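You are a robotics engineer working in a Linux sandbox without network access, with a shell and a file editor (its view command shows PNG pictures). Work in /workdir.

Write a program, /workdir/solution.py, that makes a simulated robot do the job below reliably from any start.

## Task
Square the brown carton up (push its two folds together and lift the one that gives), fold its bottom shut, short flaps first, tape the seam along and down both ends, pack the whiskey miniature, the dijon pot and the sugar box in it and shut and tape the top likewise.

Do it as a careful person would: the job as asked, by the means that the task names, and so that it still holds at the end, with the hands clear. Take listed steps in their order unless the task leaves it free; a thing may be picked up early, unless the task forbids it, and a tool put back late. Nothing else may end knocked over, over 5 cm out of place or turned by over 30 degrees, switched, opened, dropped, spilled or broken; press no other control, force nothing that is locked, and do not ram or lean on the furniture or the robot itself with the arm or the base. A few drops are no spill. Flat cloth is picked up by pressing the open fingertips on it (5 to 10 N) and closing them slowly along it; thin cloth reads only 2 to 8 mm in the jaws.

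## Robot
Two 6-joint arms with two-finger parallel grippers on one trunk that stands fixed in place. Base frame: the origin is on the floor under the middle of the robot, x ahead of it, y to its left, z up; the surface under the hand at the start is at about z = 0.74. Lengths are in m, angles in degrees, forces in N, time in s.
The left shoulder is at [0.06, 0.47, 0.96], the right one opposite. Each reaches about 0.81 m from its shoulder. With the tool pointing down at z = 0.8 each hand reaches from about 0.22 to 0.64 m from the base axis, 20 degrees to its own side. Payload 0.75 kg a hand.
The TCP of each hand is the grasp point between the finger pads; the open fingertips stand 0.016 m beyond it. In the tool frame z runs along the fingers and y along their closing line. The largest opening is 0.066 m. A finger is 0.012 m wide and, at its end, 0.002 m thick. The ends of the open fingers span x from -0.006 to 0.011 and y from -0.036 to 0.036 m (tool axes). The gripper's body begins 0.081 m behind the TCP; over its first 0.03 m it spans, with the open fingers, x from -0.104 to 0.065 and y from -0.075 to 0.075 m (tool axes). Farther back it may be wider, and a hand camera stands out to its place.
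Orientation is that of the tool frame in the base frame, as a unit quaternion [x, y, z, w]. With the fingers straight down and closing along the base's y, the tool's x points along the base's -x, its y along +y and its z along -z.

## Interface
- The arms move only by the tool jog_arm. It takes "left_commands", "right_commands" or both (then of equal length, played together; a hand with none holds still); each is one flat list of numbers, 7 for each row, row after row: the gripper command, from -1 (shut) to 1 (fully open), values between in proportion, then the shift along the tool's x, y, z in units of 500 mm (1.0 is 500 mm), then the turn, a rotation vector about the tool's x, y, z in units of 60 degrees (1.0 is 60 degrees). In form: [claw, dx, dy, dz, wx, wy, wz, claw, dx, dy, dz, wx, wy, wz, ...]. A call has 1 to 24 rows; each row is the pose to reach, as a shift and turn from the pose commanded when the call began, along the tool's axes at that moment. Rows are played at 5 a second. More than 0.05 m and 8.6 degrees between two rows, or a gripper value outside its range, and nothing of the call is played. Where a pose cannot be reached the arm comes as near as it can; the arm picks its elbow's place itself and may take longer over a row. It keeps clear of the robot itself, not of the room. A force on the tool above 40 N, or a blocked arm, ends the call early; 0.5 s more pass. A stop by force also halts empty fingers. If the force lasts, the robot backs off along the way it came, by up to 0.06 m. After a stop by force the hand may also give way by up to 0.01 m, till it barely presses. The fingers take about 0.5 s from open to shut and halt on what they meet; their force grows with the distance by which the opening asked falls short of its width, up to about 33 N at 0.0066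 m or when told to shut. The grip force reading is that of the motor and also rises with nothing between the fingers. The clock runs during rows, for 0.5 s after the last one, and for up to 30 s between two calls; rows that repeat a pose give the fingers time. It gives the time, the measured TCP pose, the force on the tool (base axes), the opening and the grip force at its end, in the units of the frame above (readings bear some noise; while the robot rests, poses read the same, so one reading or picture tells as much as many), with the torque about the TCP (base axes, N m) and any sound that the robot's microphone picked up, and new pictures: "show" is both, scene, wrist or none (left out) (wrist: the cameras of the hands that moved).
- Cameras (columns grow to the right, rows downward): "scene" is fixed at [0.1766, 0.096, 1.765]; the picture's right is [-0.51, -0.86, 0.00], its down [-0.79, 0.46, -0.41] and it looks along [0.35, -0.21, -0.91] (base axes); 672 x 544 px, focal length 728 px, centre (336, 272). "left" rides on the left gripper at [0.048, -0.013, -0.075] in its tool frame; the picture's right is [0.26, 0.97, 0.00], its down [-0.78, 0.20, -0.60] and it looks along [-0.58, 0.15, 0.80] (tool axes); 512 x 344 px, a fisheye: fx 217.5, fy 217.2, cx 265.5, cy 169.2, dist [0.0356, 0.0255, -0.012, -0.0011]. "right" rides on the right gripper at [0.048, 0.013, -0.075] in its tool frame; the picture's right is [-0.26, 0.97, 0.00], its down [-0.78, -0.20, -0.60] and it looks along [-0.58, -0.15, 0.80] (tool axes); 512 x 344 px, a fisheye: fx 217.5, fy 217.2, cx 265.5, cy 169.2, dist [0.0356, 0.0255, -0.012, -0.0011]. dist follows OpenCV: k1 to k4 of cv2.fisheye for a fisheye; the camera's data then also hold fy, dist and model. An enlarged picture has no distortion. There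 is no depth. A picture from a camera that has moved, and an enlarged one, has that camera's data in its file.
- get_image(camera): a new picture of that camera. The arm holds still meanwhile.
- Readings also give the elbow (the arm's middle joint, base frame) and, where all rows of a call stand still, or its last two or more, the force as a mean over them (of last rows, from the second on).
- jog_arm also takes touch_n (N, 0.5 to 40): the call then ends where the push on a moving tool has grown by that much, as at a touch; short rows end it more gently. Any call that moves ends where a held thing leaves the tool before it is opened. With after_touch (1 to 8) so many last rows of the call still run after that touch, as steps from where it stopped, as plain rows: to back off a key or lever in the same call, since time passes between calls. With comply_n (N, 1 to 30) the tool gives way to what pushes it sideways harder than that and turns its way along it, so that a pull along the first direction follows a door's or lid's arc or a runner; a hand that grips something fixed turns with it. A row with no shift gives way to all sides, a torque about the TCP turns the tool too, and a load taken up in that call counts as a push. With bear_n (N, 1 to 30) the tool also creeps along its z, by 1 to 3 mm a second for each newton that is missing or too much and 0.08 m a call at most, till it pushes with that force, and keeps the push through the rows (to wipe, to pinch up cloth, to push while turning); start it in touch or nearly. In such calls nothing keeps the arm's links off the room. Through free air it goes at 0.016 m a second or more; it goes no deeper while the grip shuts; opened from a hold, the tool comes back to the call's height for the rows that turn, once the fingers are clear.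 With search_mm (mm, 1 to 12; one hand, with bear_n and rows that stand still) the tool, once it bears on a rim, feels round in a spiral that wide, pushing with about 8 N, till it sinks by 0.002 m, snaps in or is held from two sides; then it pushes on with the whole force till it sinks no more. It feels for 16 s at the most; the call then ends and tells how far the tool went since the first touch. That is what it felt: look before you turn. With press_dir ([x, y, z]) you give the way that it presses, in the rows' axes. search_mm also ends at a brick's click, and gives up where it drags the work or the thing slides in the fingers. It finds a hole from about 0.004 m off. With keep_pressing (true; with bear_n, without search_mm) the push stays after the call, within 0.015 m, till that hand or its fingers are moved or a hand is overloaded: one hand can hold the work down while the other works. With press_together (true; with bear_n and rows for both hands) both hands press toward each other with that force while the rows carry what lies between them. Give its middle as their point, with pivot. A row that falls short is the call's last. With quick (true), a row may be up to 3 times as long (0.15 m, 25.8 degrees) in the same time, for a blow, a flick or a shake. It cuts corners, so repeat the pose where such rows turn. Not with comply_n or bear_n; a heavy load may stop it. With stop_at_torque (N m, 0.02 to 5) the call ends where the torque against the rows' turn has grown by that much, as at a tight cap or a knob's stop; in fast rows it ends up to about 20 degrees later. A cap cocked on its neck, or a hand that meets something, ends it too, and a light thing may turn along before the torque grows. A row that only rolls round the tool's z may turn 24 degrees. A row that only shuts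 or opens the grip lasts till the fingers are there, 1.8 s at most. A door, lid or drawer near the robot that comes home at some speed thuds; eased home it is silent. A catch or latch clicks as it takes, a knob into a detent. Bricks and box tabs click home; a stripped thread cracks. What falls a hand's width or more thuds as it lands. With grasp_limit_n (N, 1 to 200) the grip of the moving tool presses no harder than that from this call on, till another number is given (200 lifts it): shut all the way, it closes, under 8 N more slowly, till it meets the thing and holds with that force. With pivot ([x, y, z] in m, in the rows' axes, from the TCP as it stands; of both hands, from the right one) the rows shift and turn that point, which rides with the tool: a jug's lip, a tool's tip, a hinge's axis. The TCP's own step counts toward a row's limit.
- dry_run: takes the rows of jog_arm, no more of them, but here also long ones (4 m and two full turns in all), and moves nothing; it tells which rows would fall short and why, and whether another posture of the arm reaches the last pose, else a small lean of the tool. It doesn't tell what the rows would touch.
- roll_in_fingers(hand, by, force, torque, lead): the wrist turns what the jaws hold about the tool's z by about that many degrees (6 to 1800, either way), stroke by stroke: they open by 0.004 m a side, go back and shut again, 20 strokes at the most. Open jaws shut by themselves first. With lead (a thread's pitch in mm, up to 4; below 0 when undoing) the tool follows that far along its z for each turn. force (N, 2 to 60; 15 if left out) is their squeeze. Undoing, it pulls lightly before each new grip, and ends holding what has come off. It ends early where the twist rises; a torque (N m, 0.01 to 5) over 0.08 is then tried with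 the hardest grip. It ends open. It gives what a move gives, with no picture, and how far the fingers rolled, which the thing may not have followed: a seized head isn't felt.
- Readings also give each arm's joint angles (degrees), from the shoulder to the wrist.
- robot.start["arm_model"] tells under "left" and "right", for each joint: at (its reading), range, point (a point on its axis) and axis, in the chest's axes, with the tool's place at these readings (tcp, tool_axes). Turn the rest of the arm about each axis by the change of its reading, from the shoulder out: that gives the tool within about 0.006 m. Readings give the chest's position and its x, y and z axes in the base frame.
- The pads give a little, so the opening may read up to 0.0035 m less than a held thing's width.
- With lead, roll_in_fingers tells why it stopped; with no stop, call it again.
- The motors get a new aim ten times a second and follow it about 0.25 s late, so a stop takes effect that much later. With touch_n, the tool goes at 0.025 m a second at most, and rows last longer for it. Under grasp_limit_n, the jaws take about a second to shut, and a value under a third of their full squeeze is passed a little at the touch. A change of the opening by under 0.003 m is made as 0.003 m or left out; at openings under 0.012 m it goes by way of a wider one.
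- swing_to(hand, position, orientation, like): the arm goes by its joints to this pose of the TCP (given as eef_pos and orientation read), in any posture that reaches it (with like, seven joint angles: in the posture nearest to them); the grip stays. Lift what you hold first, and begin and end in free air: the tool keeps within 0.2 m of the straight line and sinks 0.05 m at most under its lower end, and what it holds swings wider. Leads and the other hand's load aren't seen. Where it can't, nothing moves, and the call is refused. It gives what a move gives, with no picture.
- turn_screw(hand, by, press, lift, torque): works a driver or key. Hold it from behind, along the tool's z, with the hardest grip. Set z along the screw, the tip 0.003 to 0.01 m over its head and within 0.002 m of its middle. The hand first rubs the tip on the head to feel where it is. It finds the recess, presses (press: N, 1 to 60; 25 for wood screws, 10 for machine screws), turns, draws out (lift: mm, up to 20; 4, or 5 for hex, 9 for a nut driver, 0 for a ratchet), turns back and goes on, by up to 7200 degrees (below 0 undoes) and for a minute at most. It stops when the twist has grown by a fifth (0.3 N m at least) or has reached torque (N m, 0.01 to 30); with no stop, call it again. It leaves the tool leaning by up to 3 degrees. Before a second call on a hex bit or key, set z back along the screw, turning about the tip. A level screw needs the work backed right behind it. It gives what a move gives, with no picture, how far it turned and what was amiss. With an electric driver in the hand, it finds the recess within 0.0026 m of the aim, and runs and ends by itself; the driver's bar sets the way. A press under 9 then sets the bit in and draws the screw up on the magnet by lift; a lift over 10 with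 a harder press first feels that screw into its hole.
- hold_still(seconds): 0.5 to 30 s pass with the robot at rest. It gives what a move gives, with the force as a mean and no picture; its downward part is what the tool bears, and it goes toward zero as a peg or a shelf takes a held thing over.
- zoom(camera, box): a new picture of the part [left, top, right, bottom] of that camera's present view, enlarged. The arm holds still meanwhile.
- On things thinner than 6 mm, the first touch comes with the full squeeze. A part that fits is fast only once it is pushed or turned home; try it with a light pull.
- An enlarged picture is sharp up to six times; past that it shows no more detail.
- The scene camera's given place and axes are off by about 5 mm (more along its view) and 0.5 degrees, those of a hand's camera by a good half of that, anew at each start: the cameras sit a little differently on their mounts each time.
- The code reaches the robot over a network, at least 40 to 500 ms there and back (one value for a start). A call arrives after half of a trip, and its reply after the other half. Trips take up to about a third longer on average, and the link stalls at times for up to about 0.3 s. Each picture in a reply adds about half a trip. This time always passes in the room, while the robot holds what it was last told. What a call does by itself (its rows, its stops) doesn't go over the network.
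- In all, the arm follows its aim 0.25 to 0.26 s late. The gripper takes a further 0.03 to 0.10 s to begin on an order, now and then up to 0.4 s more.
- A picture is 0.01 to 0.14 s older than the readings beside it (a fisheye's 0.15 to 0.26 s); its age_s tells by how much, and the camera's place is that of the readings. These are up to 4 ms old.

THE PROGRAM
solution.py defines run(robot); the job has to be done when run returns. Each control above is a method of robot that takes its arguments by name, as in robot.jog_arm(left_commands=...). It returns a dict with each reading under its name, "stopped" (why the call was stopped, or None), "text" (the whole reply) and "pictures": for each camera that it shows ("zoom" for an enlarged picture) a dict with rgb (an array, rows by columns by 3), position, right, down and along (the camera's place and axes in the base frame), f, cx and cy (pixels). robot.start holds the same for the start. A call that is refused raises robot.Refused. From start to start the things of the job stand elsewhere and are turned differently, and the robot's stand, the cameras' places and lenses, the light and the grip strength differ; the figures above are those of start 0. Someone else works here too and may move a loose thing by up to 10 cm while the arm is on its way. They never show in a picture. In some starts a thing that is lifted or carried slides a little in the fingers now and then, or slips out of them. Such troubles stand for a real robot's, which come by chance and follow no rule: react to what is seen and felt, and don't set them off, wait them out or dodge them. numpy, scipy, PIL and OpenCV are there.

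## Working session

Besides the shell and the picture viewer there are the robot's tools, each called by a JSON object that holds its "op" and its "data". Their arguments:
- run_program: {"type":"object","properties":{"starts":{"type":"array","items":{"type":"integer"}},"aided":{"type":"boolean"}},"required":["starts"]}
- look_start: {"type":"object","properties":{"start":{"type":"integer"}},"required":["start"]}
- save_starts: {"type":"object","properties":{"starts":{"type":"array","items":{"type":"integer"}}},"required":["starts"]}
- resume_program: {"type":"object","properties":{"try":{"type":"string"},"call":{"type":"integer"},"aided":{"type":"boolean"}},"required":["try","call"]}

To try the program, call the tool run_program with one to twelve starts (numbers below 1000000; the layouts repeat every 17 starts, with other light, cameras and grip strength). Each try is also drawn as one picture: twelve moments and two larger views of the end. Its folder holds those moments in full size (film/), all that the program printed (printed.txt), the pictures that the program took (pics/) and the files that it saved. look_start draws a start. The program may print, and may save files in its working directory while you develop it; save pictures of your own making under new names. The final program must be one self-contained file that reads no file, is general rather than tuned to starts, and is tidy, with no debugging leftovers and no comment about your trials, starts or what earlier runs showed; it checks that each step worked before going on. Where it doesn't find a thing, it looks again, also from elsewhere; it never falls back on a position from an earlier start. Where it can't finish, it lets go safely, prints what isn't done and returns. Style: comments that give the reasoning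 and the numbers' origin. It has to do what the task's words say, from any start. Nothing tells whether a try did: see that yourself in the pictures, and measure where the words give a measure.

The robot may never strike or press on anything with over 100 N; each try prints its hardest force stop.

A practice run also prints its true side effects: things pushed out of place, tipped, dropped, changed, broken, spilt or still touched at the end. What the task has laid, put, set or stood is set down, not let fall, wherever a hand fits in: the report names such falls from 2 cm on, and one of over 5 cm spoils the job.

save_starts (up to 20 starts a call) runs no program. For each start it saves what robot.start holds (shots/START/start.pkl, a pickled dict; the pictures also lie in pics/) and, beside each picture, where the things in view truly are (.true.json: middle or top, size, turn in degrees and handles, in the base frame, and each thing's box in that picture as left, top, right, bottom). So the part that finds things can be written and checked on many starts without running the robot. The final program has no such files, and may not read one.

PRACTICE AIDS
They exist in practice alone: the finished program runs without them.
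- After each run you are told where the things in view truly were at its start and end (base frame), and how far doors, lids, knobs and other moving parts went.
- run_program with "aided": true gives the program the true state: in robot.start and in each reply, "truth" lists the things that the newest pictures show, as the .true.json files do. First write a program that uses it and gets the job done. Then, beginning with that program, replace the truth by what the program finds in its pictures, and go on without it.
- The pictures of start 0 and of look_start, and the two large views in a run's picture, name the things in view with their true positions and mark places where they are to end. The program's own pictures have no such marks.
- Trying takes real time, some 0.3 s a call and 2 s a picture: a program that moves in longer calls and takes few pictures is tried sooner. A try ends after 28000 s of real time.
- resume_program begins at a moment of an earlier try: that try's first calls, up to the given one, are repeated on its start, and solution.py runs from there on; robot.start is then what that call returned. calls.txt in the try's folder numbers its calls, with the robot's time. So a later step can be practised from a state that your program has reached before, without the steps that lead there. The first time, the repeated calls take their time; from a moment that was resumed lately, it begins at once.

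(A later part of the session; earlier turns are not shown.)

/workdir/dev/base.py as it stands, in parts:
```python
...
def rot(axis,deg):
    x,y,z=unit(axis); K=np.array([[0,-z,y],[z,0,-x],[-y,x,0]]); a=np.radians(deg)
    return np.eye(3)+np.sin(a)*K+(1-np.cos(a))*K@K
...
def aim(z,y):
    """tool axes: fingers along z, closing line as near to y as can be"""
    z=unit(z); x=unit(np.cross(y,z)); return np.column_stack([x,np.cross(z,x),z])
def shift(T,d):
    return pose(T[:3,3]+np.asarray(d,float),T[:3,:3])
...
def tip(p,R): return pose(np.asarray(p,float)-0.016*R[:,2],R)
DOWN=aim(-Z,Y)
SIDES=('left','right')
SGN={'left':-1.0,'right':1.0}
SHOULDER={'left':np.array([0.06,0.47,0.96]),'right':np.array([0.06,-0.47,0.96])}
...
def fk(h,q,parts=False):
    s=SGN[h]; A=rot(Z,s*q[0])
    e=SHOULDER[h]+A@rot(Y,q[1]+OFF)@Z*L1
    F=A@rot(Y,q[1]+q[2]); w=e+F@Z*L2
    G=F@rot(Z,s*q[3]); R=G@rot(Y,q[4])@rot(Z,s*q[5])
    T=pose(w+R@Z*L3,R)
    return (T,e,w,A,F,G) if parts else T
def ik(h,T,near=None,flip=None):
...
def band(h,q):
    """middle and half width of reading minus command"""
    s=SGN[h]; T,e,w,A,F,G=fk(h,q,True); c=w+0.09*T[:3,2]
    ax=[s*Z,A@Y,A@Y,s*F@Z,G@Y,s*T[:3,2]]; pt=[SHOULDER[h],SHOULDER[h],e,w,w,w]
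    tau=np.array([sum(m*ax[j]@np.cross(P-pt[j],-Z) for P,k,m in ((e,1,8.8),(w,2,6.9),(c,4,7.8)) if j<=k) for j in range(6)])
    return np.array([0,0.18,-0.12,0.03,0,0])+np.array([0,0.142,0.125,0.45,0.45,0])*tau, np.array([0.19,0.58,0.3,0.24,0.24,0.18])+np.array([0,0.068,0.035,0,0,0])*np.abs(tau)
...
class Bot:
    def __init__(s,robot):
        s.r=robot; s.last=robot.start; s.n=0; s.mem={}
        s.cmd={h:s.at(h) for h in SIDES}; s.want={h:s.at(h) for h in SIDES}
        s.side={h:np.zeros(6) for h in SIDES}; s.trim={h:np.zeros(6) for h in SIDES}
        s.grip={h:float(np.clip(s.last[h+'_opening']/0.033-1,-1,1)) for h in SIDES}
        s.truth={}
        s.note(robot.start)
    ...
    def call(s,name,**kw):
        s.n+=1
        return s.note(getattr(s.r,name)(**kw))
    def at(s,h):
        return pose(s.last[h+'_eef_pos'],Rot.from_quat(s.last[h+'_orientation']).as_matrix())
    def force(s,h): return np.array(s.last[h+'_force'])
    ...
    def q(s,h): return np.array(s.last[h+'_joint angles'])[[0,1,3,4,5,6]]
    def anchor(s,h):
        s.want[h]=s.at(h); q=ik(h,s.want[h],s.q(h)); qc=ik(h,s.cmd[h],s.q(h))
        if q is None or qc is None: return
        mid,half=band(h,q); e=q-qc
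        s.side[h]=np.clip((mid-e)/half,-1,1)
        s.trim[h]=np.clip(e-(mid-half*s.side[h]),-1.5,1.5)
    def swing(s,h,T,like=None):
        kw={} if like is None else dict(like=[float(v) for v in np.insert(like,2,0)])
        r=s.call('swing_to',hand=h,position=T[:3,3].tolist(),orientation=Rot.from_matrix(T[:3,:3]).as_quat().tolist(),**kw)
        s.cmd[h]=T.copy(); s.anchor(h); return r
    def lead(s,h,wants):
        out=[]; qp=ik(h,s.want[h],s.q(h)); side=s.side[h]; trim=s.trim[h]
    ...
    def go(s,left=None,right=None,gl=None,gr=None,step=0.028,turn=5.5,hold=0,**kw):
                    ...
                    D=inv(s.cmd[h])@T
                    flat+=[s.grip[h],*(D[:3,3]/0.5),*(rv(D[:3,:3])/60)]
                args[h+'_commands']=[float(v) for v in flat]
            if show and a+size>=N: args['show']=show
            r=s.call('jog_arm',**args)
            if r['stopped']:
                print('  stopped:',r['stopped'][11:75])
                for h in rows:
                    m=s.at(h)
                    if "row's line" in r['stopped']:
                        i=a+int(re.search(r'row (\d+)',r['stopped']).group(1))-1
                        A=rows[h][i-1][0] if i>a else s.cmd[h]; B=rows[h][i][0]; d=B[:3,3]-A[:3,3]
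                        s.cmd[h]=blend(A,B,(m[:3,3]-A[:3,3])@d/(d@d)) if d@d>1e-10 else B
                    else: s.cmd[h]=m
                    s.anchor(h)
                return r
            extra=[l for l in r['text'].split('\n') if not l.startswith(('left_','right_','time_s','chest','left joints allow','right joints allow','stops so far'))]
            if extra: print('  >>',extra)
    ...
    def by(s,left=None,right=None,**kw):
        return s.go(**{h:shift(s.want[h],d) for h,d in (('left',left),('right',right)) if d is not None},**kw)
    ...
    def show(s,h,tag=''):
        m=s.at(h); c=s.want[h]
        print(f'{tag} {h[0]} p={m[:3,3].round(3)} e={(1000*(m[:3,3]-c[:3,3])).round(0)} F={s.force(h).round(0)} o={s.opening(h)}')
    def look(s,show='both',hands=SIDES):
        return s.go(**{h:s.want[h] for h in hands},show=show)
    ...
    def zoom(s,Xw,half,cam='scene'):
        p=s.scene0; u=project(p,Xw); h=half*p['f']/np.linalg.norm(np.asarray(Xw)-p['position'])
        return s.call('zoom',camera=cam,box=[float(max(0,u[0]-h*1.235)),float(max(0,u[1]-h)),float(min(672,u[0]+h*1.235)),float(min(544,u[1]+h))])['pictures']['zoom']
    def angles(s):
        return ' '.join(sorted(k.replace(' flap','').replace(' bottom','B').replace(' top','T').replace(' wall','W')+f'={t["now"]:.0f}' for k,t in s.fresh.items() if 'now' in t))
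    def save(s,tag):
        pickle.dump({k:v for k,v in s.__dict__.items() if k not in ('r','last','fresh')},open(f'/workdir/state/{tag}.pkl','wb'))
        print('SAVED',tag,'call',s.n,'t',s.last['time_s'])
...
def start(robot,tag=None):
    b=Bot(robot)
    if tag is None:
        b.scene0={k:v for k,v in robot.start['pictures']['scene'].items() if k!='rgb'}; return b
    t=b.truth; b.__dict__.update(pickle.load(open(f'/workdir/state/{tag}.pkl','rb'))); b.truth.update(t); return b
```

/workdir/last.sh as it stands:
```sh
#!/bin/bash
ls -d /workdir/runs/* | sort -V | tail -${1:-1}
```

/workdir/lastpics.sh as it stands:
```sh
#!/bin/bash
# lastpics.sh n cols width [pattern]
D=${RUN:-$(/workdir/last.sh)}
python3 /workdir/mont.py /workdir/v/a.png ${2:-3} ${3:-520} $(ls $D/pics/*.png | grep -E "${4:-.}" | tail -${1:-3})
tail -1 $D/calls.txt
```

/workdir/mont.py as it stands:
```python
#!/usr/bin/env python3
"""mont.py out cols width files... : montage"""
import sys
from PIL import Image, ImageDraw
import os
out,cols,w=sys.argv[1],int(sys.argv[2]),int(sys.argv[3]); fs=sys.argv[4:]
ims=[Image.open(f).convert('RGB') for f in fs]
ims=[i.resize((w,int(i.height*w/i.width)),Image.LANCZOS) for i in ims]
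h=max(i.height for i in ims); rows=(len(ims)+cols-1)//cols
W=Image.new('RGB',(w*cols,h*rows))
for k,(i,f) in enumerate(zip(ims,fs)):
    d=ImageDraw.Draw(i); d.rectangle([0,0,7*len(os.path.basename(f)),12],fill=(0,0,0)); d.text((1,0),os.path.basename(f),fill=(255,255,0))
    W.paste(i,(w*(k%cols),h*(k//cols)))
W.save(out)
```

View /workdir/v/a.png

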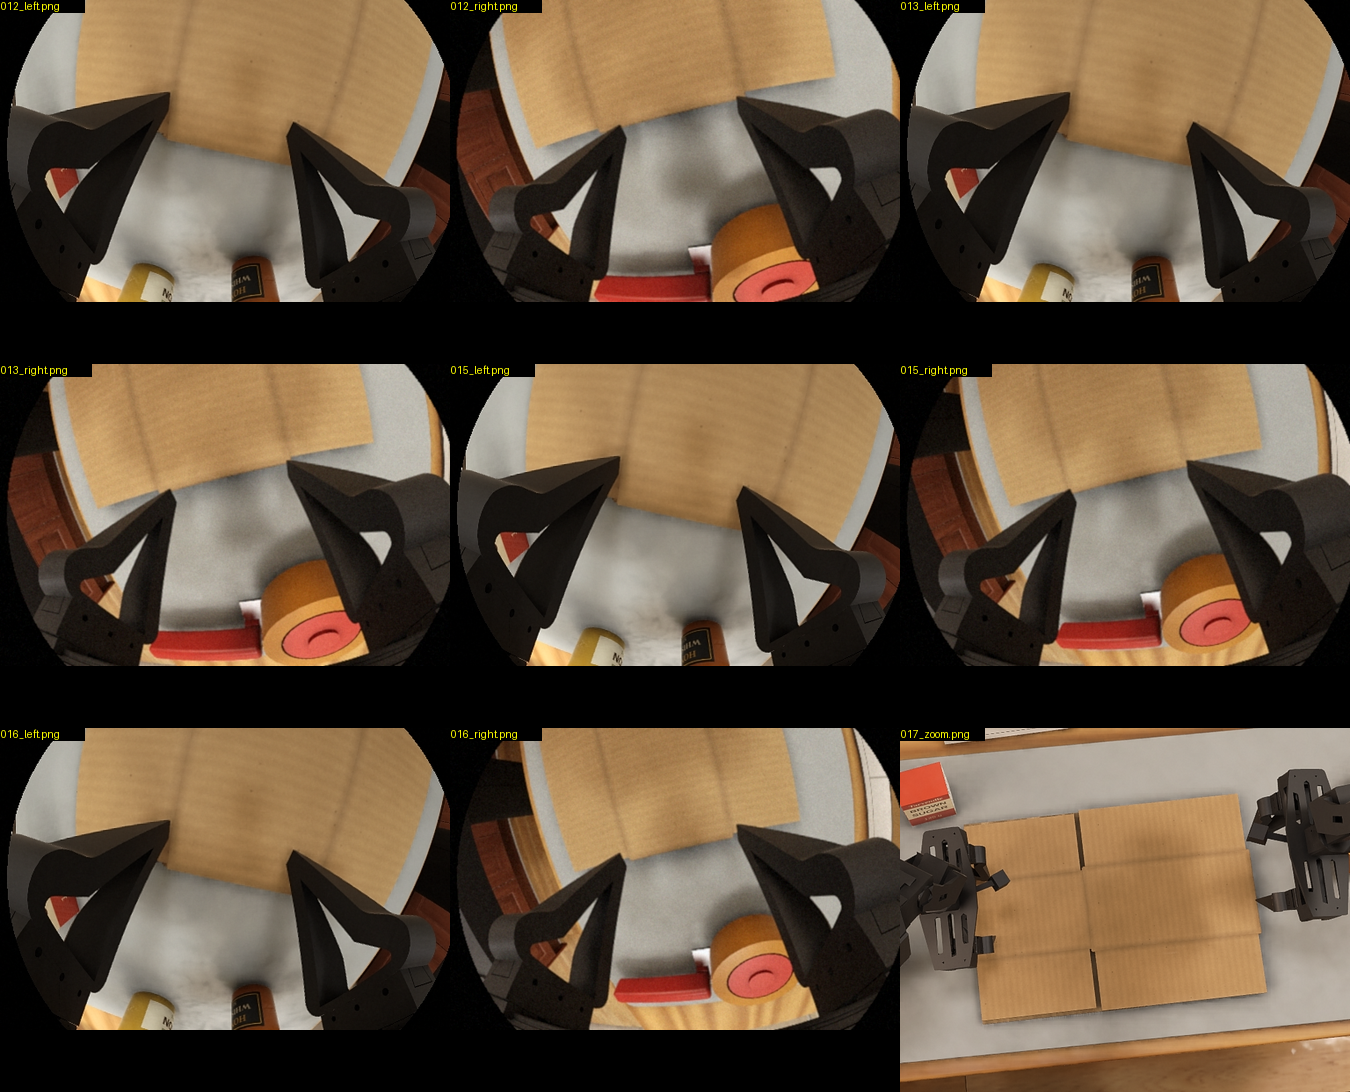

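```bash
cd /workdir; python3 - <<'EOF'
s=open('dev/base.py').read()
s=s.replace("s.cmd={h:s.at(h) for h in SIDES}; s.want","s.cmd={h:s.slack(h) for h in SIDES}; s.want")
s=s.replace("    def anchor(s,h):","""    def slack(s,h):
        q=ik(h,s.at(h),s.q(h))
        if q is None: q=s.q(h)
        return fk(h,q-band(h,q)[0])
    def tau(s,h):
        sg=SGN[h]; T,e,w,A,F,G=fk(h,s.q(h),True)
        ax=[sg*Z,A@Y,A@Y,sg*F@Z,G@Y,sg*T[:3,2]]; pt=[SHOULDER[h],SHOULDER[h],e,w,w,w]
        return np.array([ax[j]@(np.cross(T[:3,3]-pt[j],s.force(h))+s.last[h+'_torque']) for j in range(6)])
    def anchor(s,h):""")
old=s[s.index("                    m=s.at(h)\n                    if \"row's line\""):s.index("                    s.anchor(h)\n                return r")]
s=s.replace(old,"                    s.cmd[h]=s.slack(h)\n")
open('dev/base.py','w').write(s)
EOF
cat > solution.py <<'EOF'
import sys; sys.path.insert(0,'/workdir/dev')
from base import *
def run(robot):
    b=start(robot); log=[]
    def sh(h,tag):
        b.call('hold_still',seconds=0.6)
        q=ik(h,b.at(h),b.q(h)); qc=ik(h,b.cmd[h],b.q(h)); qw=ik(h,b.want[h],b.q(h))
        print(f'{tag:6s}',h[0],(1000*(b.at(h)-b.want[h])[:3,3]).round(0),'dq',(q-qw).round(1),'e-mid',(q-qc-band(h,q)[0]).round(1),'tau',b.tau(h).round(2))
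    for h,p in (('left',np.array([0.36,0.12,0.752])),('right',np.array([0.34,-0.29,0.752]))):
        R=rot(X,SGN[h]*15)@DOWN
        b.go(**{h:tip(p+[0,0,0.2],R)}); sh(h,'go')
        b.by(**{h:[0,0,-0.18]}); sh(h,'down')
        b.by(**{h:[0,0,-0.05]},touch_n=6); sh(h,'touch')
        b.by(**{h:[0,0,0.03]}); sh(h,'up')
        b.by(**{h:[0.03,0,0]}); sh(h,'+x')
        b.by(**{h:[-0.03,0,0]}); sh(h,'-x')
        b.by(**{h:[0,0,-0.01]}); sh(h,'dn')
        b.by(**{h:[0,0,-0.05]},touch_n=6); sh(h,'touch')
        for i in range(2): b.by(**{h:[0,0,-0.003]}); sh(h,'press')
        b.by(**{h:[0,0,0.1]}); sh(h,'up')
        b.swing(h,tip(p+[0,0,0.2],R)); sh(h,'swing')
        b.by(**{h:[0,0,-0.05]}); sh(h,'dn')
EOF
```

```text
(no output)
```

{"op": "run_program", "data": {"starts": [5]}}

```text
start 5: the program ran to its end; ended at 66 s after 52 calls; force stops 0; side effects: none; picture: runs/010_start5/film.png
truly, at the start (base frame, m): brown carton middle [0.472, -0.029, 0.754], turned -90.0 degrees; whiskey miniature middle [0.428, 0.197, 0.792], turned 85.0 degrees; brown carton inside top [0.428, -0.029, 0.825], turned -90.0 degrees; dijon pot middle [0.527, 0.25, 0.785], turned -83.0 degrees; sugar box middle [0.621, 0.118, 0.791], turned 100.0 degrees; brown carton back bottom flap middle [0.385, -0.169, 0.763], turned to 0.0 degrees (shut 90.0, open 0.0); brown carton front bottom flap middle [0.386, -0.029, 0.754], turned to 0.0 degrees (shut 90.0, open 0.0); brown carton left bottom flap middle [0.39, 0.001, 0.76], turned to 0.0 degrees (shut 90.0, open 0.0); brown carton back wall middle [0.472, -0.169, 0.763], turned to 178.0 degrees (shut 90.0, open 0.0); brown carton left wall middle [0.472, 0.001, 0.76], turned to 2.0 degrees (shut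 90.0, open 0.0); grey packing board middle [0.497, -0.1, 0.746], turned -90.0 degrees; brown carton back top flap middle [0.558, -0.17, 0.763], turned to 0.0 degrees (shut 90.0, open 0.0); brown carton left top flap middle [0.555, 0.0, 0.76], turned to 0.0 degrees (shut 90.0, open 0.0); brown carton front top flap middle [0.559, -0.03, 0.754], turned to 0.0 degrees (shut 90.0, open 0.0)
truly, at the end (base frame, m): brown carton middle [0.472, -0.029, 0.754], turned -90.0 degrees; whiskey miniature middle [0.429, 0.197, 0.792], turned 85.0 degrees; brown carton inside top [0.428, -0.029, 0.825], turned -90.0 degrees; dijon pot middle [0.527, 0.25, 0.785], turned -83.0 degrees; sugar box middle [0.621, 0.118, 0.791], turned 100.0 degrees; brown carton left bottom flap middle [0.39, 0.001, 0.76], turned to 0.0 degrees (shut 90.0, open 0.0); brown carton back bottom flap middle [0.385, -0.169, 0.763], turned to 0.0 degrees (shut 90.0, open 0.0); brown carton front bottom flap middle [0.386, -0.029, 0.754], turned to 0.0 degrees (shut 90.0, open 0.0); brown carton left wall middle [0.472, 0.001, 0.76], turned to 2.0 degrees (shut 90.0, open 0.0); brown carton back wall middle [0.472, -0.169, 0.763], turned to 178.0 degrees (shut 90.0, open 0.0); red tape gun middle [0.494, -0.414, 0.781], turned 0.0 degrees; brown carton left top flap middle [0.555, 0.0, 0.76], turned to 0.0 degrees (shut 90.0, open 0.0); brown carton front top flap middle [0.559, -0.03, 0.754], turned to 0.0 degrees (shut 90.0, open 0.0); brown carton back top flap middle [0.558, -0.17, 0.763], turned to 0.0 degrees (shut 90.0, open 0.0); grey packing board middle [0.497, -0.1, 0.746], turned -90.0 degrees
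truly, parts that move: brown carton back bottom flap turns from 90 (shut) to 0 (open) degrees: 0 at the start, 0 to 0 on the way, 0 at the end; brown carton front bottom flap turns from 90 (shut) to 0 (open) degrees: 0 at the start, 0 to 0 on the way, 0 at the end; brown carton left bottom flap turns from 90 (shut) to 0 (open) degrees: 0 at the start, 0 to 0 on the way, 0 at the end; brown carton back wall turns from 90 (shut) to 0 (open) degrees: 178 at the start, 178 to 178 on the way, 178 at the end; brown carton left wall turns from 90 (shut) to 0 (open) degrees: 2 at the start, 2 to 2 on the way, 2 at the end; brown carton back top flap turns from 90 (shut) to 0 (open) degrees: 0 at the start, 0 to 0 on the way, 0 at the end; brown carton left top flap turns from 90 (shut) to 0 (open) degrees: 0 at the start, 0 to 0 on the way, 0 at the end; brown carton front top flap turns from 90 (shut) to 0 (open) degrees: 0 at the start, 0 to 0 on the way, 0 at the end
.82 -0.02  1.01  0.13]
press  l [ 0. -0.  6.] dq [ 0.  -0.8 -0.  -0.5  0.6  0.9] e-mid [ 0.  -1.9 -0.1 -0.7  0.9  1.1] tau [-0.09 -6.78 -0.28 -0.12  1.86  0.08]
up     l [ 1. -0. -3.] dq [ 0.   0.6 -0.4 -0.2  0.1  0. ] e-mid [ 0.   1.7  0.1  0.  -0.1 -0.2] tau [-0.55  2.81  1.61 -0.32 -0.2   0.  ]
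swing  l [1. 1. 1.] dq [ 0.  -0.  -0.2 -0.6  0.2  0.6] e-mid [ 0.1  1.   0.5 -0.1 -0.5  0. ] tau [ 0.26  2.67  2.02 -0.06  0.07 -0.02]
dn     l [ 1. -1.  1.] dq [ 0.   0.2 -0.5 -0.3  0.2  0.5] e-mid [ 0.1 -0.9 -0.8 -0.3  0.3  0.3] tau [ 0.17 -1.78 -1.58  0.16 -0.16  0.  ]
go     r [-1. -2.  2.] dq [ 0.1 -0.5  0.  -0.6  0.3  0.4] e-mid [ 0.2  0.4 -0.4 -0.9  0.5  0.6] tau [-0.07 -0.33 -3.11  0.35 -1.55  0.02]
down   r [-1. -2. -2.] dq [-0.4  0.2  0.1 -0.1  0.2 -0.4] e-mid [-0.2 -0.7 -0.3 -0.4  0.4 -0.2] tau [-0.09 -1.63 -1.37  0.1  -0.01 -0.04]
  stopped: row 1 (right hand): the force on the tool changed by as much as 
touch  r [-0.  0.  0.] dq [ 0. -0.  0. -0.  0.  0.] e-mid [ 0. -0.  0. -0.  0.  0.] tau [-0.62 -1.06 -0.96  0.07 -0.25  0.18]
up     r [-0. -1. -0.] dq [ 0.  -0.   0.1 -0.2 -0.  -0.7] e-mid [ 0.   0.9  0.5  0.  -0.3 -0.9] tau [-0.03  2.1   1.76 -0.22  0.05  0.02]
+x     r [-3. -1. -3.] dq [ 0.2  0.2  0.3 -0.5  0.  -0. ] e-mid [ 0.4 -0.8  0.7 -0.2 -0.2 -0. ] tau [ 0.46  0.73  2.97 -0.11  1.25  0.08]
-x     r [-1.  2. -1.] dq [ 0.6  0.1 -0.2 -0.9  0.1  0.6] e-mid [ 0.4  1.1 -0.6 -1.1  0.4  0.4] tau [-0.78  0.22 -2.81 -0.04 -1.47 -0.09]
dn     r [-4.  2. -2.] dq [ 0.7  0.3 -0.1 -0.7  0.3  0.2] e-mid [ 0.5 -0.6 -0.4 -0.9  0.5  0.4] tau [-0.02 -1.35 -1.49  0.14 -0.13 -0.04]
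  stopped: row 2 (right hand): the force on the tool changed by as much as 
touch  r [-0.  0.  0.] dq [ 0.  -0.   0.  -0.   0.  -0.1] e-mid [ 0.  -0.   0.  -0.   0.  -0.1] tau [ 0.13  0.49  1.12 -0.05  0.24  0.05]
press  r [1. 0. 3.] dq [-0.1 -0.5  0.   0.1  0.3 -0.2] e-mid [-0.1 -1.4 -0.1 -0.2  0.6 -0. ] tau [ 0.08 -4.75  0.91 -0.21  1.58  0.09]
press  r [1. 1. 6.] dq [-0.1 -1.  -0.1 -0.5  0.8  0.8] e-mid [-0.1 -2.  -0.2 -0.7  1.1  1. ] tau [-0.28 -6.15  0.2  -0.21  1.87  0.15]
up     r [ 1.  0. -1.] dq [ 0.1  0.3 -0.3 -0.3  0.1 -0.1] e-mid [ 0.1  1.2  0.1 -0.1 -0.2 -0.2] tau [-0.18  1.59  0.91 -0.11 -0.23  0.03]
swing  r [ 0. -0.  1.] dq [ 0.  -0.  -0.2 -0.1  0.2  0.1] e-mid [-0.   0.7  0.4 -0.1 -0.3 -0.2] tau [-0.15  1.87  1.74 -0.29 -0.17  0.03]
dn     r [-1.  0. -1.] dq [ 0.1  0.   0.2  0.1 -0.2  0.2] e-mid [ 0.  -0.9 -0.1 -0.2 -0.   0.3] tau [-0.02 -1.4  -1.54  0.12 -0.03 -0.04]
```

```bash
cd /workdir; head -12 $(./last.sh)/printed.txt
```

```text
go     l [-2. -1. -3.] dq [ 0.3  0.1  0.5  0.  -0.5 -0. ] e-mid [ 0.1 -1.   1.  -0.2 -0.3  0.1] tau [-0.19  0.34  2.92 -0.35  2.12  0.02]
down   l [-4. -1. -5.] dq [ 0.3  0.6  0.2  0.7 -0.2 -0.7] e-mid [ 0.1 -0.5 -0.3  0.4  0.  -0.5] tau [ 0.33 -1.8  -1.87  0.17 -0.41 -0.07]
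  stopped: row 1 (left hand): the force on the tool changed by as much as w
touch  l [-0.  0.  0.] dq [ 0.  -0.   0.   0.   0.  -0.1] e-mid [ 0.  -0.   0.   0.   0.  -0.1] tau [ 0.08 -1.25 -1.13  0.04 -0.26 -0.01]
up     l [-1.  1. -2.] dq [ 0.1  0.1  0.1 -0.1  0.1  0.1] e-mid [ 0.1  1.3  0.5  0.2 -0.1 -0.1] tau [-0.22  2.65  1.55 -0.19 -0.05  0.02]
+x     l [-1.  0. -3.] dq [ 0.2  0.3 -0.1 -0.6  0.1  0.6] e-mid [ 0.4 -0.8  0.3 -0.4 -0.1  0.8] tau [0.79 0.67 3.43 0.07 1.84 0.12]
-x     l [-1.  0. -4.] dq [ 0.1  0.4  0.2 -0.  -0.4 -0. ] e-mid [-0.   1.5 -0.2 -0.3 -0.1 -0.2] tau [-0.58  0.42 -3.24  0.05 -1.91 -0.05]
dn     l [-2.  0. -4.] dq [ 0.2  0.5  0.   0.1 -0.   0.1] e-mid [-0.  -0.6 -0.4 -0.2  0.2  0.2] tau [-0.18 -1.59 -0.46  0.07  0.36  0.03]
  stopped: row 2 (left hand): the force on the tool changed by as much as w
touch  l [0. 0. 0.] dq [ 0. -0. -0. -0.  0.  0.] e-mid [-0. -0. -0. -0.  0.  0.] tau [ 0.13 -1.2  -1.06  0.06 -0.18 -0.01]
press  l [0. 0. 3.] dq [ 0.  -0.4  0.  -0.3  0.2  0.7] e-mid [ 0.  -1.5 -0.  -0.5  0.5  0.8] tau [-0.58 -6.4  -1.82 -0.02  1.01  0.13]
press  l [ 0. -0.  6.] dq [ 0.  -0.8 -0.  -0.5  0.6  0.9] e-mid [ 0.  -1.9 -0.1 -0.7  0.9  1.1] tau [-0.09 -6.78 -0.28 -0.12  1.86  0.08]
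```

```bash
cd /workdir; cat > solution.py <<'EOF'
import sys; sys.path.insert(0,'/workdir/dev')
from base import *
def run(robot):
    b=start(robot)
    c=np.array([0.472,-0.029,0.752])
    RL=rot(X,-15)@aim(-Z,-X)
    RR=rot(X,15)@aim(-Z,X)
    pl=c+[0,0.1+0.02,0]; pr=c+[0,-0.24-0.02,0]
    b.go(left=tip(pl+[0,0,0.2],RL),right=tip(pr+[0,0,0.2],RR))
    b.go(left=tip(pl+[0,0,0.02],RL),right=tip(pr+[0,0,0.02],RR))
    for h in SIDES:
        b.by(**{h:[0,0,-0.05]},touch_n=6); b.show(h,'touch')
    b.by([0,0,-0.001],[0,0.008,0.000],step=0.005)
    for i in range(4):
        b.by(None,[0,0.004,0])
        b.show('right')
    b.look('wrist'); b.show('left')
    b.save('b')
    for a in [6,12,20,30]:
        if a==6: T0=b.want['right']
        b.go(right=shift(T0,0.14*np.array([0,1-np.cos(np.radians(a)),np.sin(np.radians(a))])+[0,0.003,0]),step=0.006,show='wrist')
        b.show('right');print(b.angles()[-60:])
    b.zoom(c+[0,-0.07,0],0.22)
    b.save('c')
EOF
```

```text
(no output)
```

{"op": "run_program", "data": {"starts": [5], "aided": true}}

```text
start 5: the program ran to its end; ended at 21 s after 15 calls; force stops 0; side effects: parcel board is still touched; parcel is still touched; picture: runs/011_start5/film.png
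truly, at the start (base frame, m): brown carton middle [0.472, -0.029, 0.754], turned -90.0 degrees; whiskey miniature middle [0.428, 0.197, 0.792], turned 85.0 degrees; brown carton inside top [0.428, -0.029, 0.825], turned -90.0 degrees; dijon pot middle [0.527, 0.25, 0.785], turned -83.0 degrees; sugar box middle [0.621, 0.118, 0.791], turned 100.0 degrees; brown carton back bottom flap middle [0.385, -0.169, 0.763], turned to 0.0 degrees (shut 90.0, open 0.0); brown carton front bottom flap middle [0.386, -0.029, 0.754], turned to 0.0 degrees (shut 90.0, open 0.0); brown carton left bottom flap middle [0.39, 0.001, 0.76], turned to 0.0 degrees (shut 90.0, open 0.0); brown carton back wall middle [0.472, -0.169, 0.763], turned to 178.0 degrees (shut 90.0, open 0.0); brown carton left wall middle [0.472, 0.001, 0.76], turned to 2.0 degrees (shut 90.0, open 0.0); grey packing board middle [0.497, -0.1, 0.746], turned -90.0 degrees; brown carton back top flap middle [0.558, -0.17, 0.763], turned to 0.0 degrees (shut 90.0, open 0.0); brown carton left top flap middle [0.555, 0.0, 0.76], turned to 0.0 degrees (shut 90.0, open 0.0); brown carton front top flap middle [0.559, -0.03, 0.754], turned to 0.0 degrees (shut 90.0, open 0.0)
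truly, at the end (base frame, m): brown carton middle [0.47, -0.019, 0.754], turned -90.0 degrees; whiskey miniature middle [0.428, 0.197, 0.792], turned 85.0 degrees; brown carton inside top [0.425, -0.019, 0.825], turned -90.0 degrees; dijon pot middle [0.527, 0.25, 0.785], turned -83.0 degrees; sugar box middle [0.621, 0.118, 0.791], turned 100.0 degrees; brown carton left wall middle [0.47, 0.011, 0.76], turned to 2.0 degrees (shut 90.0, open 0.0); brown carton left bottom flap middle [0.387, 0.011, 0.76], turned to 0.0 degrees (shut 90.0, open 0.0); brown carton back wall middle [0.469, -0.159, 0.763], turned to 178.0 degrees (shut 90.0, open 0.0); brown carton left top flap middle [0.552, 0.011, 0.76], turned to 0.0 degrees (shut 90.0, open 0.0); brown carton front bottom flap middle [0.384, -0.019, 0.754], turned to 0.0 degrees (shut 90.0, open 0.0); brown carton back top flap middle [0.556, -0.159, 0.763], turned to 0.0 degrees (shut 90.0, open 0.0); brown carton front top flap middle [0.556, -0.019, 0.754], turned to 0.0 degrees (shut 90.0, open 0.0); brown carton back bottom flap middle [0.383, -0.159, 0.763], turned to 0.0 degrees (shut 90.0, open 0.0); red tape gun middle [0.494, -0.414, 0.781], turned 0.0 degrees; grey packing board middle [0.497, -0.1, 0.746], turned -90.0 degrees; carton leaflet middle [0.804, -0.112, 0.873], turned -88.0 degrees
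truly, parts that move: brown carton back bottom flap turns from 90 (shut) to 0 (open) degrees: 0 at the start, 0 to 0 on the way, 0 at the end; brown carton front bottom flap turns from 90 (shut) to 0 (open) degrees: 0 at the start, 0 to 0 on the way, 0 at the end; brown carton left bottom flap turns from 90 (shut) to 0 (open) degrees: 0 at the start, 0 to 0 on the way, 0 at the end; brown carton back wall turns from 90 (shut) to 0 (open) degrees: 178 at the start, 178 to 178 on the way, 178 at the end; brown carton left wall turns from 90 (shut) to 0 (open) degrees: 2 at the start, 2 to 2 on the way, 2 at the end; brown carton back top flap turns from 90 (shut) to 0 (open) degrees: 0 at the start, 0 to 0 on the way, 0 at the end; brown carton left top flap turns from 90 (shut) to 0 (open) degrees: 0 at the start, 0 to 0 on the way, 0 at the end; brown carton front top flap turns from 90 (shut) to 0 (open) degrees: 0 at the start, 0 to 0 on the way, 0 at the end
  stopped: row 1 (left hand): the force on the tool changed by as much as w
touch l p=[0.469 0.096 0.771] e=[0. 0. 0.] F=[ 5. -4.  1.] o=0.066
  stopped: row 2 (right hand): the force on the tool changed by as much as 
touch r p=[ 0.473 -0.296  0.768] e=[0. 0. 0.] F=[-1. -1.  3.] o=0.0654
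 r p=[ 0.475 -0.29   0.768] e=[ 1. -6.  0.] F=[-9. -9. 12.] o=0.066
 r p=[ 0.476 -0.286  0.768] e=[ 3. -7.  0.] F=[-12. -10.  11.] o=0.0656
 r p=[ 0.476 -0.283  0.768] e=[ 3. -7.  0.] F=[-9. -8.  9.] o=0.066
 r p=[ 0.476 -0.279  0.768] e=[ 3. -7.  0.] F=[-10. -11.   9.] o=0.066
 l p=[0.468 0.097 0.77 ] e=[-1.  1.  0.] F=[-4.  5.  9.] o=0.066
SAVED b call 10 t 15.1
 r p=[ 0.474 -0.269  0.781] e=[ 0. -1. -2.] F=[ 1. -0. -7.] o=0.066
 backT=0 backW=178 frontB=0 frontT=0 leftB=0 leftT=0 leftW=2
 r p=[ 0.472 -0.266  0.795] e=[-1. -1. -2.] F=[-2. -1. -6.] o=0.066
 backT=0 backW=178 frontB=0 frontT=0 leftB=0 leftT=0 leftW=2
 r p=[ 0.472 -0.261  0.813] e=[-1. -1. -2.] F=[-2. -0. -6.] o=0.066
 backT=0 backW=178 frontB=0 frontT=0 leftB=0 leftT=0 leftW=2
 r p=[ 0.472 -0.25   0.835] e=[-1.  1. -2.] F=[-2. -1. -6.] o=0.066
 backT=0 backW=178 frontB=0 frontT=0 leftB=0 leftT=0 leftW=2
SAVED c call 15 t 21.1
```

```bash
cd /workdir; ./lastpics.sh 6 3 450
```

```text
15 21.3 s zoom
```

View /workdir/v/a.png

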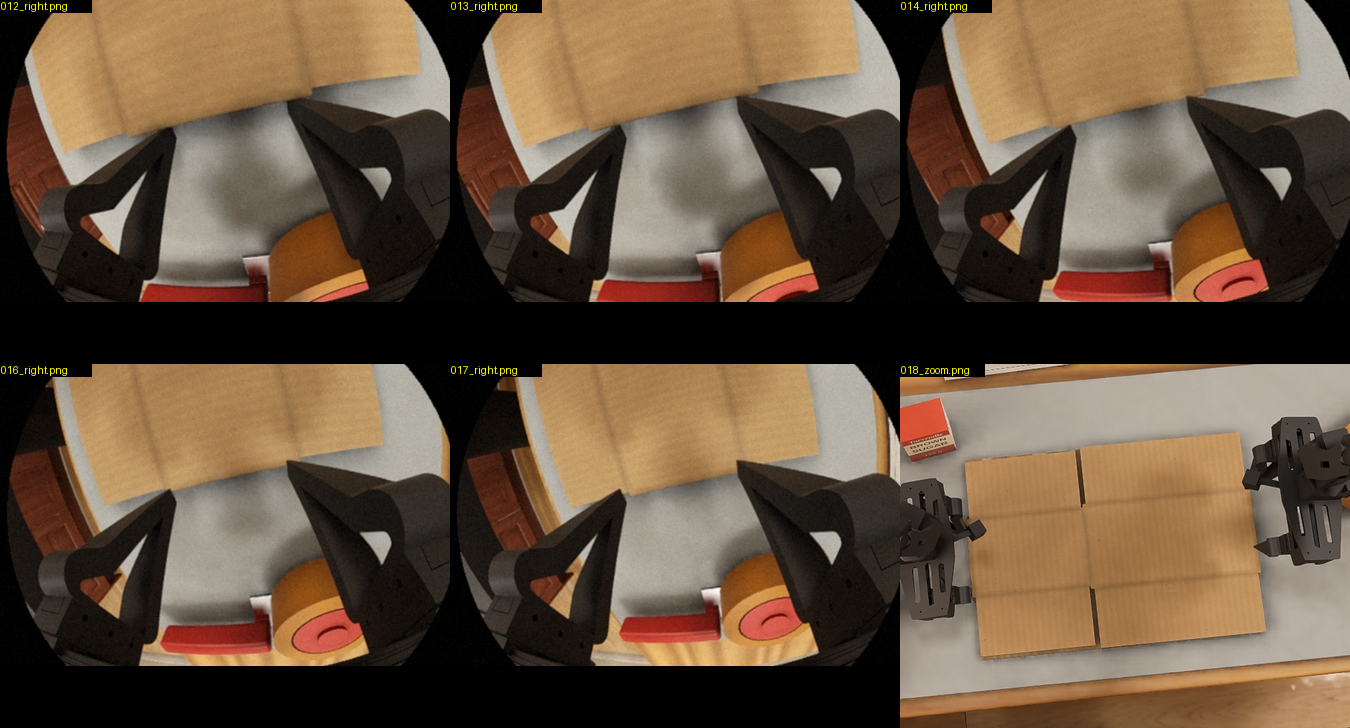

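```bash
cd /workdir; cat > solution.py <<'EOF'
import sys; sys.path.insert(0,'/workdir/dev')
from base import *
def run(robot):
    b=start(robot,'b')
    c=np.array([0.472,-0.029,0.752])
    b.by(None,[0,0,0.002]); b.show('right')
    for i in range(6):
        b.by(None,[0,0.003,0]); b.show('right'); b.show('left')
    b.look('wrist'); print(b.angles())
    for a in [4,8,15,30]:
        if a==4: T0=b.want['right']
        b.go(right=shift(T0,0.14*np.array([0,1-np.cos(np.radians(a)),np.sin(np.radians(a))])+[0,0.003,0]),step=0.006,show='wrist')
        b.show('right');print(b.angles()[-60:])
    b.zoom(c+[0,-0.07,0],0.22)
    b.save('c')
EOF
```

```text
(no output)
```

{"op": "resume_program", "data": {"try": "011_start5", "call": 10, "aided": true}}

```text
start 5: the program ran to its end; ended at 28 s after 13 calls; force stops 0; side effects: parcel board is still touched; parcel is still touched; parcel right is still touched; parcel left is still touched; picture: runs/012_start5/film.png
truly, at the start (base frame, m): brown carton middle [0.472, -0.029, 0.754], turned -90.0 degrees; whiskey miniature middle [0.428, 0.197, 0.792], turned 85.0 degrees; brown carton inside top [0.428, -0.029, 0.825], turned -90.0 degrees; dijon pot middle [0.527, 0.25, 0.785], turned -83.0 degrees; sugar box middle [0.621, 0.118, 0.791], turned 100.0 degrees; brown carton back bottom flap middle [0.385, -0.169, 0.763], turned to 0.0 degrees (shut 90.0, open 0.0); brown carton front bottom flap middle [0.386, -0.029, 0.754], turned to 0.0 degrees (shut 90.0, open 0.0); brown carton left bottom flap middle [0.39, 0.001, 0.76], turned to 0.0 degrees (shut 90.0, open 0.0); brown carton back wall middle [0.472, -0.169, 0.763], turned to 178.0 degrees (shut 90.0, open 0.0);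 brown carton left wall middle [0.472, 0.001, 0.76], turned to 2.0 degrees (shut 90.0, open 0.0); grey packing board middle [0.497, -0.1, 0.746], turned -90.0 degrees; brown carton back top flap middle [0.558, -0.17, 0.763], turned to 0.0 degrees (shut 90.0, open 0.0); brown carton left top flap middle [0.555, 0.0, 0.76], turned to 0.0 degrees (shut 90.0, open 0.0); brown carton front top flap middle [0.559, -0.03, 0.754], turned to 0.0 degrees (shut 90.0, open 0.0)
truly, at the end (base frame, m): brown carton middle [0.47, -0.01, 0.774], turned -89.0 degrees; whiskey miniature middle [0.428, 0.197, 0.792], turned 85.0 degrees; brown carton inside top [0.425, 0.004, 0.844], turned -89.0 degrees; dijon pot middle [0.527, 0.25, 0.785], turned -83.0 degrees; sugar box middle [0.621, 0.118, 0.791], turned 100.0 degrees; brown carton left wall middle [0.47, 0.021, 0.774], turned to 2.0 degrees (shut 90.0, open 0.0); brown carton left top flap middle [0.552, 0.023, 0.774], turned to 0.0 degrees (shut 90.0, open 0.0); brown carton back wall middle [0.473, -0.145, 0.811], turned to 178.0 degrees (shut 90.0, open 0.0); brown carton right top flap middle [0.556, -0.174, 0.811], turned to -0.0 degrees (shut 90.0, open 0.0); brown carton left bottom flap middle [0.387, 0.02, 0.774], turned to 0.0 degrees (shut 90.0, open 0.0); brown carton right bottom flap middle [0.391, -0.177, 0.811], turned to -0.0 degrees (shut 90.0, open 0.0); brown carton front top flap middle [0.557, -0.008, 0.774], turned to 0.0 degrees (shut 90.0, open 0.0); brown carton back top flap middle [0.559, -0.143, 0.811], turned to 0.0 degrees (shut 90.0, open 0.0); brown carton front bottom flap middle [0.384, -0.011, 0.774], turned to 0.0 degrees (shut 90.0, open 0.0); brown carton back bottom flap middle [0.387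, -0.147, 0.811], turned to 0.0 degrees (shut 90.0, open 0.0); red tape gun middle [0.494, -0.414, 0.781], turned 0.0 degrees
truly, parts that move: brown carton back bottom flap turns from 90 (shut) to 0 (open) degrees: 0 at the start, 0 to 0 on the way, 0 at the end; brown carton front bottom flap turns from 90 (shut) to 0 (open) degrees: 0 at the start, 0 to 0 on the way, 0 at the end; brown carton left bottom flap turns from 90 (shut) to 0 (open) degrees: 0 at the start, 0 to 0 on the way, 0 at the end; brown carton back wall turns from 90 (shut) to 0 (open) degrees: 178 at the start, 178 to 178 on the way, 178 at the end; brown carton left wall turns from 90 (shut) to 0 (open) degrees: 2 at the start, 2 to 2 on the way, 2 at the end; brown carton back top flap turns from 90 (shut) to 0 (open) degrees: 0 at the start, 0 to 0 on the way, 0 at the end; brown carton left top flap turns from 90 (shut) to 0 (open) degrees: 0 at the start, 0 to 0 on the way, 0 at the end; brown carton front top flap turns from 90 (shut) to 0 (open) degrees: 0 at the start, 0 to 0 on the way, 0 at the end
 r p=[ 0.473 -0.272  0.769] e=[-1. -0. -1.] F=[ 1. -1. -6.] o=0.066
 r p=[ 0.472 -0.27   0.769] e=[-1. -1. -1.] F=[-7. -4.  0.] o=0.066
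 l p=[0.468 0.096 0.77 ] e=[-1.  1.  1.] F=[-3.  4.  7.] o=0.066
 r p=[ 0.472 -0.269  0.768] e=[-1. -3. -2.] F=[-8. -7.  6.] o=0.066
 l p=[0.468 0.096 0.77 ] e=[-1.  1.  1.] F=[-3.  4.  6.] o=0.066
 r p=[ 0.473 -0.269  0.768] e=[-1. -6. -2.] F=[-12.  -9.   6.] o=0.0656
 l p=[0.468 0.096 0.77 ] e=[-1.  1.  0.] F=[-3.  5.  8.] o=0.066
 r p=[ 0.474 -0.268  0.768] e=[ 0. -8. -2.] F=[-12. -11.   7.] o=0.0658
 l p=[0.469 0.097 0.77 ] e=[-1.  2.  0.] F=[1. 2. 9.] o=0.066
 r p=[ 0.474 -0.267  0.768] e=[  1. -10.  -2.] F=[-11. -11.   7.] o=0.0658
 l p=[0.47  0.098 0.77 ] e=[0. 3. 1.] F=[-0.  4.  9.] o=0.066
 r p=[ 0.476 -0.266  0.768] e=[  2. -12.  -2.] F=[-12. -13.   7.] o=0.0658
 l p=[0.471 0.099 0.77 ] e=[2. 3. 0.] F=[ 1.  4. 10.] o=0.066
backB=0 backT=0 backW=178 frontB=0 frontT=0 leftB=0 leftT=0 leftW=2
 r p=[ 0.474 -0.263  0.774] e=[  1. -12.  -6.] F=[-2. -9. -6.] o=0.066
 backT=0 backW=178 frontB=0 frontT=0 leftB=0 leftT=0 leftW=2
 r p=[ 0.474 -0.261  0.784] e=[  1. -12.  -5.] F=[ -2. -10.  -5.] o=0.066
 backT=0 backW=178 frontB=0 frontT=0 leftB=0 leftT=0 leftW=2
 r p=[ 0.476 -0.259  0.802] e=[  3. -13.  -4.] F=[ -2. -10.  -6.] o=0.066
 backT=0 backW=178 frontB=0 frontT=0 leftB=0 leftT=0 leftW=2
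 r p=[ 0.479 -0.253  0.836] e=[  6. -21.  -4.] F=[ -2. -16.  -4.] o=0.066
rontB=0 frontT=0 leftB=0 leftT=0 leftW=2 rightB=-0 rightT=-0
SAVED c call 23 t 27.8
```

```bash
cd /workdir; ./lastpics.sh 6 3 450
```

```text
23 28.0 s zoom
```

View /workdir/v/a.png

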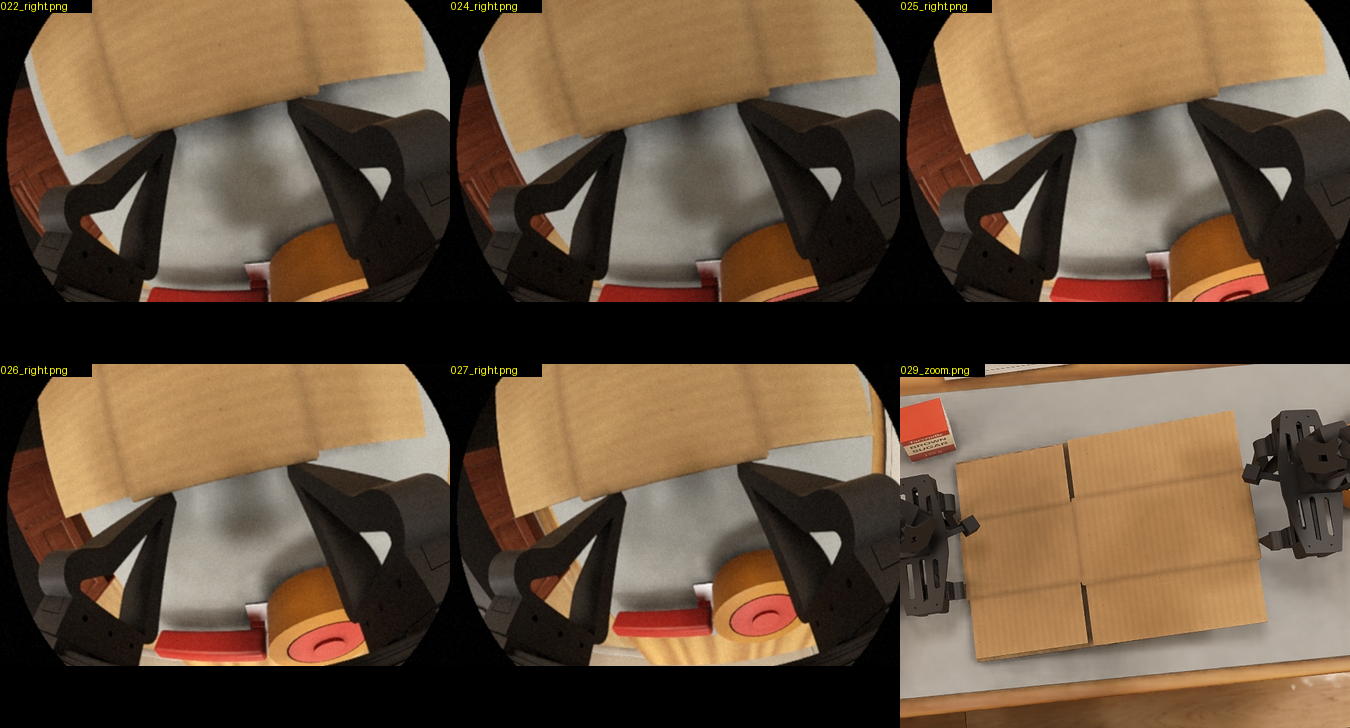

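```bash
cd /workdir; cat > solution.py <<'EOF'
import sys; sys.path.insert(0,'/workdir/dev')
from base import *
def run(robot):
    b=start(robot,'c')
    c=np.array([0.472,-0.029,0.752])
    for i in range(8):
        r=b.by([0,-0.003,0],[0,0.005,0],show='wrist'); b.show('right'); b.show('left'); print(b.truth['left wall']['now'],b.truth['front top flap']['centre'],b.truth['back wall']['centre'])
        if r['stopped']: break
    b.zoom(c+[0,-0.07,0],0.22)
    b.save('d')
EOF
```

```text
(no output)
```

{"op": "resume_program", "data": {"try": "012_start5", "call": 23, "aided": true}}

```text
start 5: the program ran to its end; ended at 33 s after 5 calls; force stops 1, the hardest at 40 N; side effects: parcel is still touched; parcel right is still touched; parcel left is still touched; picture: runs/013_start5/film.png
truly, at the start (base frame, m): brown carton middle [0.472, -0.029, 0.754], turned -90.0 degrees; whiskey miniature middle [0.428, 0.197, 0.792], turned 85.0 degrees; brown carton inside top [0.428, -0.029, 0.825], turned -90.0 degrees; dijon pot middle [0.527, 0.25, 0.785], turned -83.0 degrees; sugar box middle [0.621, 0.118, 0.791], turned 100.0 degrees; brown carton back bottom flap middle [0.385, -0.169, 0.763], turned to 0.0 degrees (shut 90.0, open 0.0); brown carton front bottom flap middle [0.386, -0.029, 0.754], turned to 0.0 degrees (shut 90.0, open 0.0); brown carton left bottom flap middle [0.39, 0.001, 0.76], turned to 0.0 degrees (shut 90.0, open 0.0); brown carton back wall middle [0.472, -0.169, 0.763], turned to 178.0 degrees (shut 90.0, open 0.0); brown carton left wall middle [0.472, 0.001, 0.76], turned to 2.0 degrees (shut 90.0, open 0.0); grey packing board middle [0.497, -0.1, 0.746], turned -90.0 degrees; brown carton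 back top flap middle [0.558, -0.17, 0.763], turned to 0.0 degrees (shut 90.0, open 0.0); brown carton left top flap middle [0.555, 0.0, 0.76], turned to 0.0 degrees (shut 90.0, open 0.0); brown carton front top flap middle [0.559, -0.03, 0.754], turned to 0.0 degrees (shut 90.0, open 0.0)
truly, at the end (base frame, m): brown carton middle [0.474, -0.008, 0.773], turned -88.0 degrees; whiskey miniature middle [0.429, 0.197, 0.792], turned 85.0 degrees; brown carton inside top [0.429, 0.005, 0.843], turned -88.0 degrees; dijon pot middle [0.527, 0.25, 0.785], turned -83.0 degrees; sugar box middle [0.621, 0.118, 0.791], turned 100.0 degrees; brown carton left wall middle [0.473, 0.023, 0.773], turned to 2.0 degrees (shut 90.0, open 0.0); brown carton left top flap middle [0.556, 0.025, 0.773], turned to 0.0 degrees (shut 90.0, open 0.0); brown carton back wall middle [0.478, -0.143, 0.808], turned to 178.0 degrees (shut 90.0, open 0.0); brown carton right top flap middle [0.561, -0.172, 0.808], turned to -0.0 degrees (shut 90.0, open 0.0); brown carton left bottom flap middle [0.391, 0.021, 0.773], turned to 0.0 degrees (shut 90.0, open 0.0); brown carton front top flap middle [0.56, -0.005, 0.773], turned to 0.0 degrees (shut 90.0, open 0.0); brown carton back top flap middle [0.564, -0.141, 0.808], turned to 0.0 degrees (shut 90.0, open 0.0); brown carton front bottom flap middle [0.388, -0.01, 0.773], turned to 0.0 degrees (shut 90.0, open 0.0); brown carton back bottom flap middle [0.391, -0.145, 0.808], turned to 0.0 degrees (shut 90.0, open 0.0); red tape gun middle [0.494, -0.414, 0.781], turned 0.0 degrees; grey packing board middle [0.497, -0.1, 0.746], turned -90.0 degrees
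truly, parts that move: brown carton back bottom flap turns from 90 (shut) to 0 (open) degrees: 0 at the start, 0 to 0 on the way, 0 at the end; brown carton front bottom flap turns from 90 (shut) to 0 (open) degrees: 0 at the start, 0 to 0 on the way, 0 at the end; brown carton left bottom flap turns from 90 (shut) to 0 (open) degrees: 0 at the start, 0 to 0 on the way, 0 at the end; brown carton back wall turns from 90 (shut) to 0 (open) degrees: 178 at the start, 178 to 178 on the way, 178 at the end; brown carton left wall turns from 90 (shut) to 0 (open) degrees: 2 at the start, 2 to 2 on the way, 2 at the end; brown carton back top flap turns from 90 (shut) to 0 (open) degrees: 0 at the start, 0 to 0 on the way, 0 at the end; brown carton left top flap turns from 90 (shut) to 0 (open) degrees: 0 at the start, 0 to 0 on the way, 0 at the end; brown carton front top flap turns from 90 (shut) to 0 (open) degrees: 0 at the start, 0 to 0 on the way, 0 at the end
 r p=[ 0.48  -0.252  0.835] e=[  7. -25.  -5.] F=[-10. -23.   5.] o=0.066
 l p=[0.474 0.104 0.77 ] e=[ 4. 11.  0.] F=[-13.  18.  11.] o=0.066
2.0 [0.557, -0.007, 0.774] [0.474, -0.144, 0.81]
 r p=[ 0.48  -0.252  0.833] e=[  7. -29.  -7.] F=[-13. -26.   5.] o=0.066
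 l p=[0.475 0.104 0.77 ] e=[ 5. 14.  0.] F=[-16.  24.  13.] o=0.066
2.0 [0.557, -0.006, 0.773] [0.474, -0.144, 0.809]
 r p=[ 0.482 -0.251  0.832] e=[  9. -34.  -7.] F=[-15. -30.   5.] o=0.066
 l p=[0.476 0.104 0.77 ] e=[ 6. 18.  0.] F=[-19.  27.  14.] o=0.066
2.0 [0.559, -0.006, 0.773] [0.476, -0.143, 0.808]
  stopped: row 1 (left hand): the force on the tool passed its limit at 40 
 r p=[ 0.484 -0.252  0.833] e=[0. 0. 0.] F=[ 1. -1. -1.] o=0.066
 l p=[0.477 0.104 0.771] e=[0. 0. 0.] F=[ 9. -6.  5.] o=0.0656
2.0 [0.56, -0.005, 0.773] [0.477, -0.143, 0.808]
SAVED d call 28 t 32.1
```

```bash
cd /workdir; ./lastpics.sh 3 3 450
```

```text
28 32.4 s zoom
```

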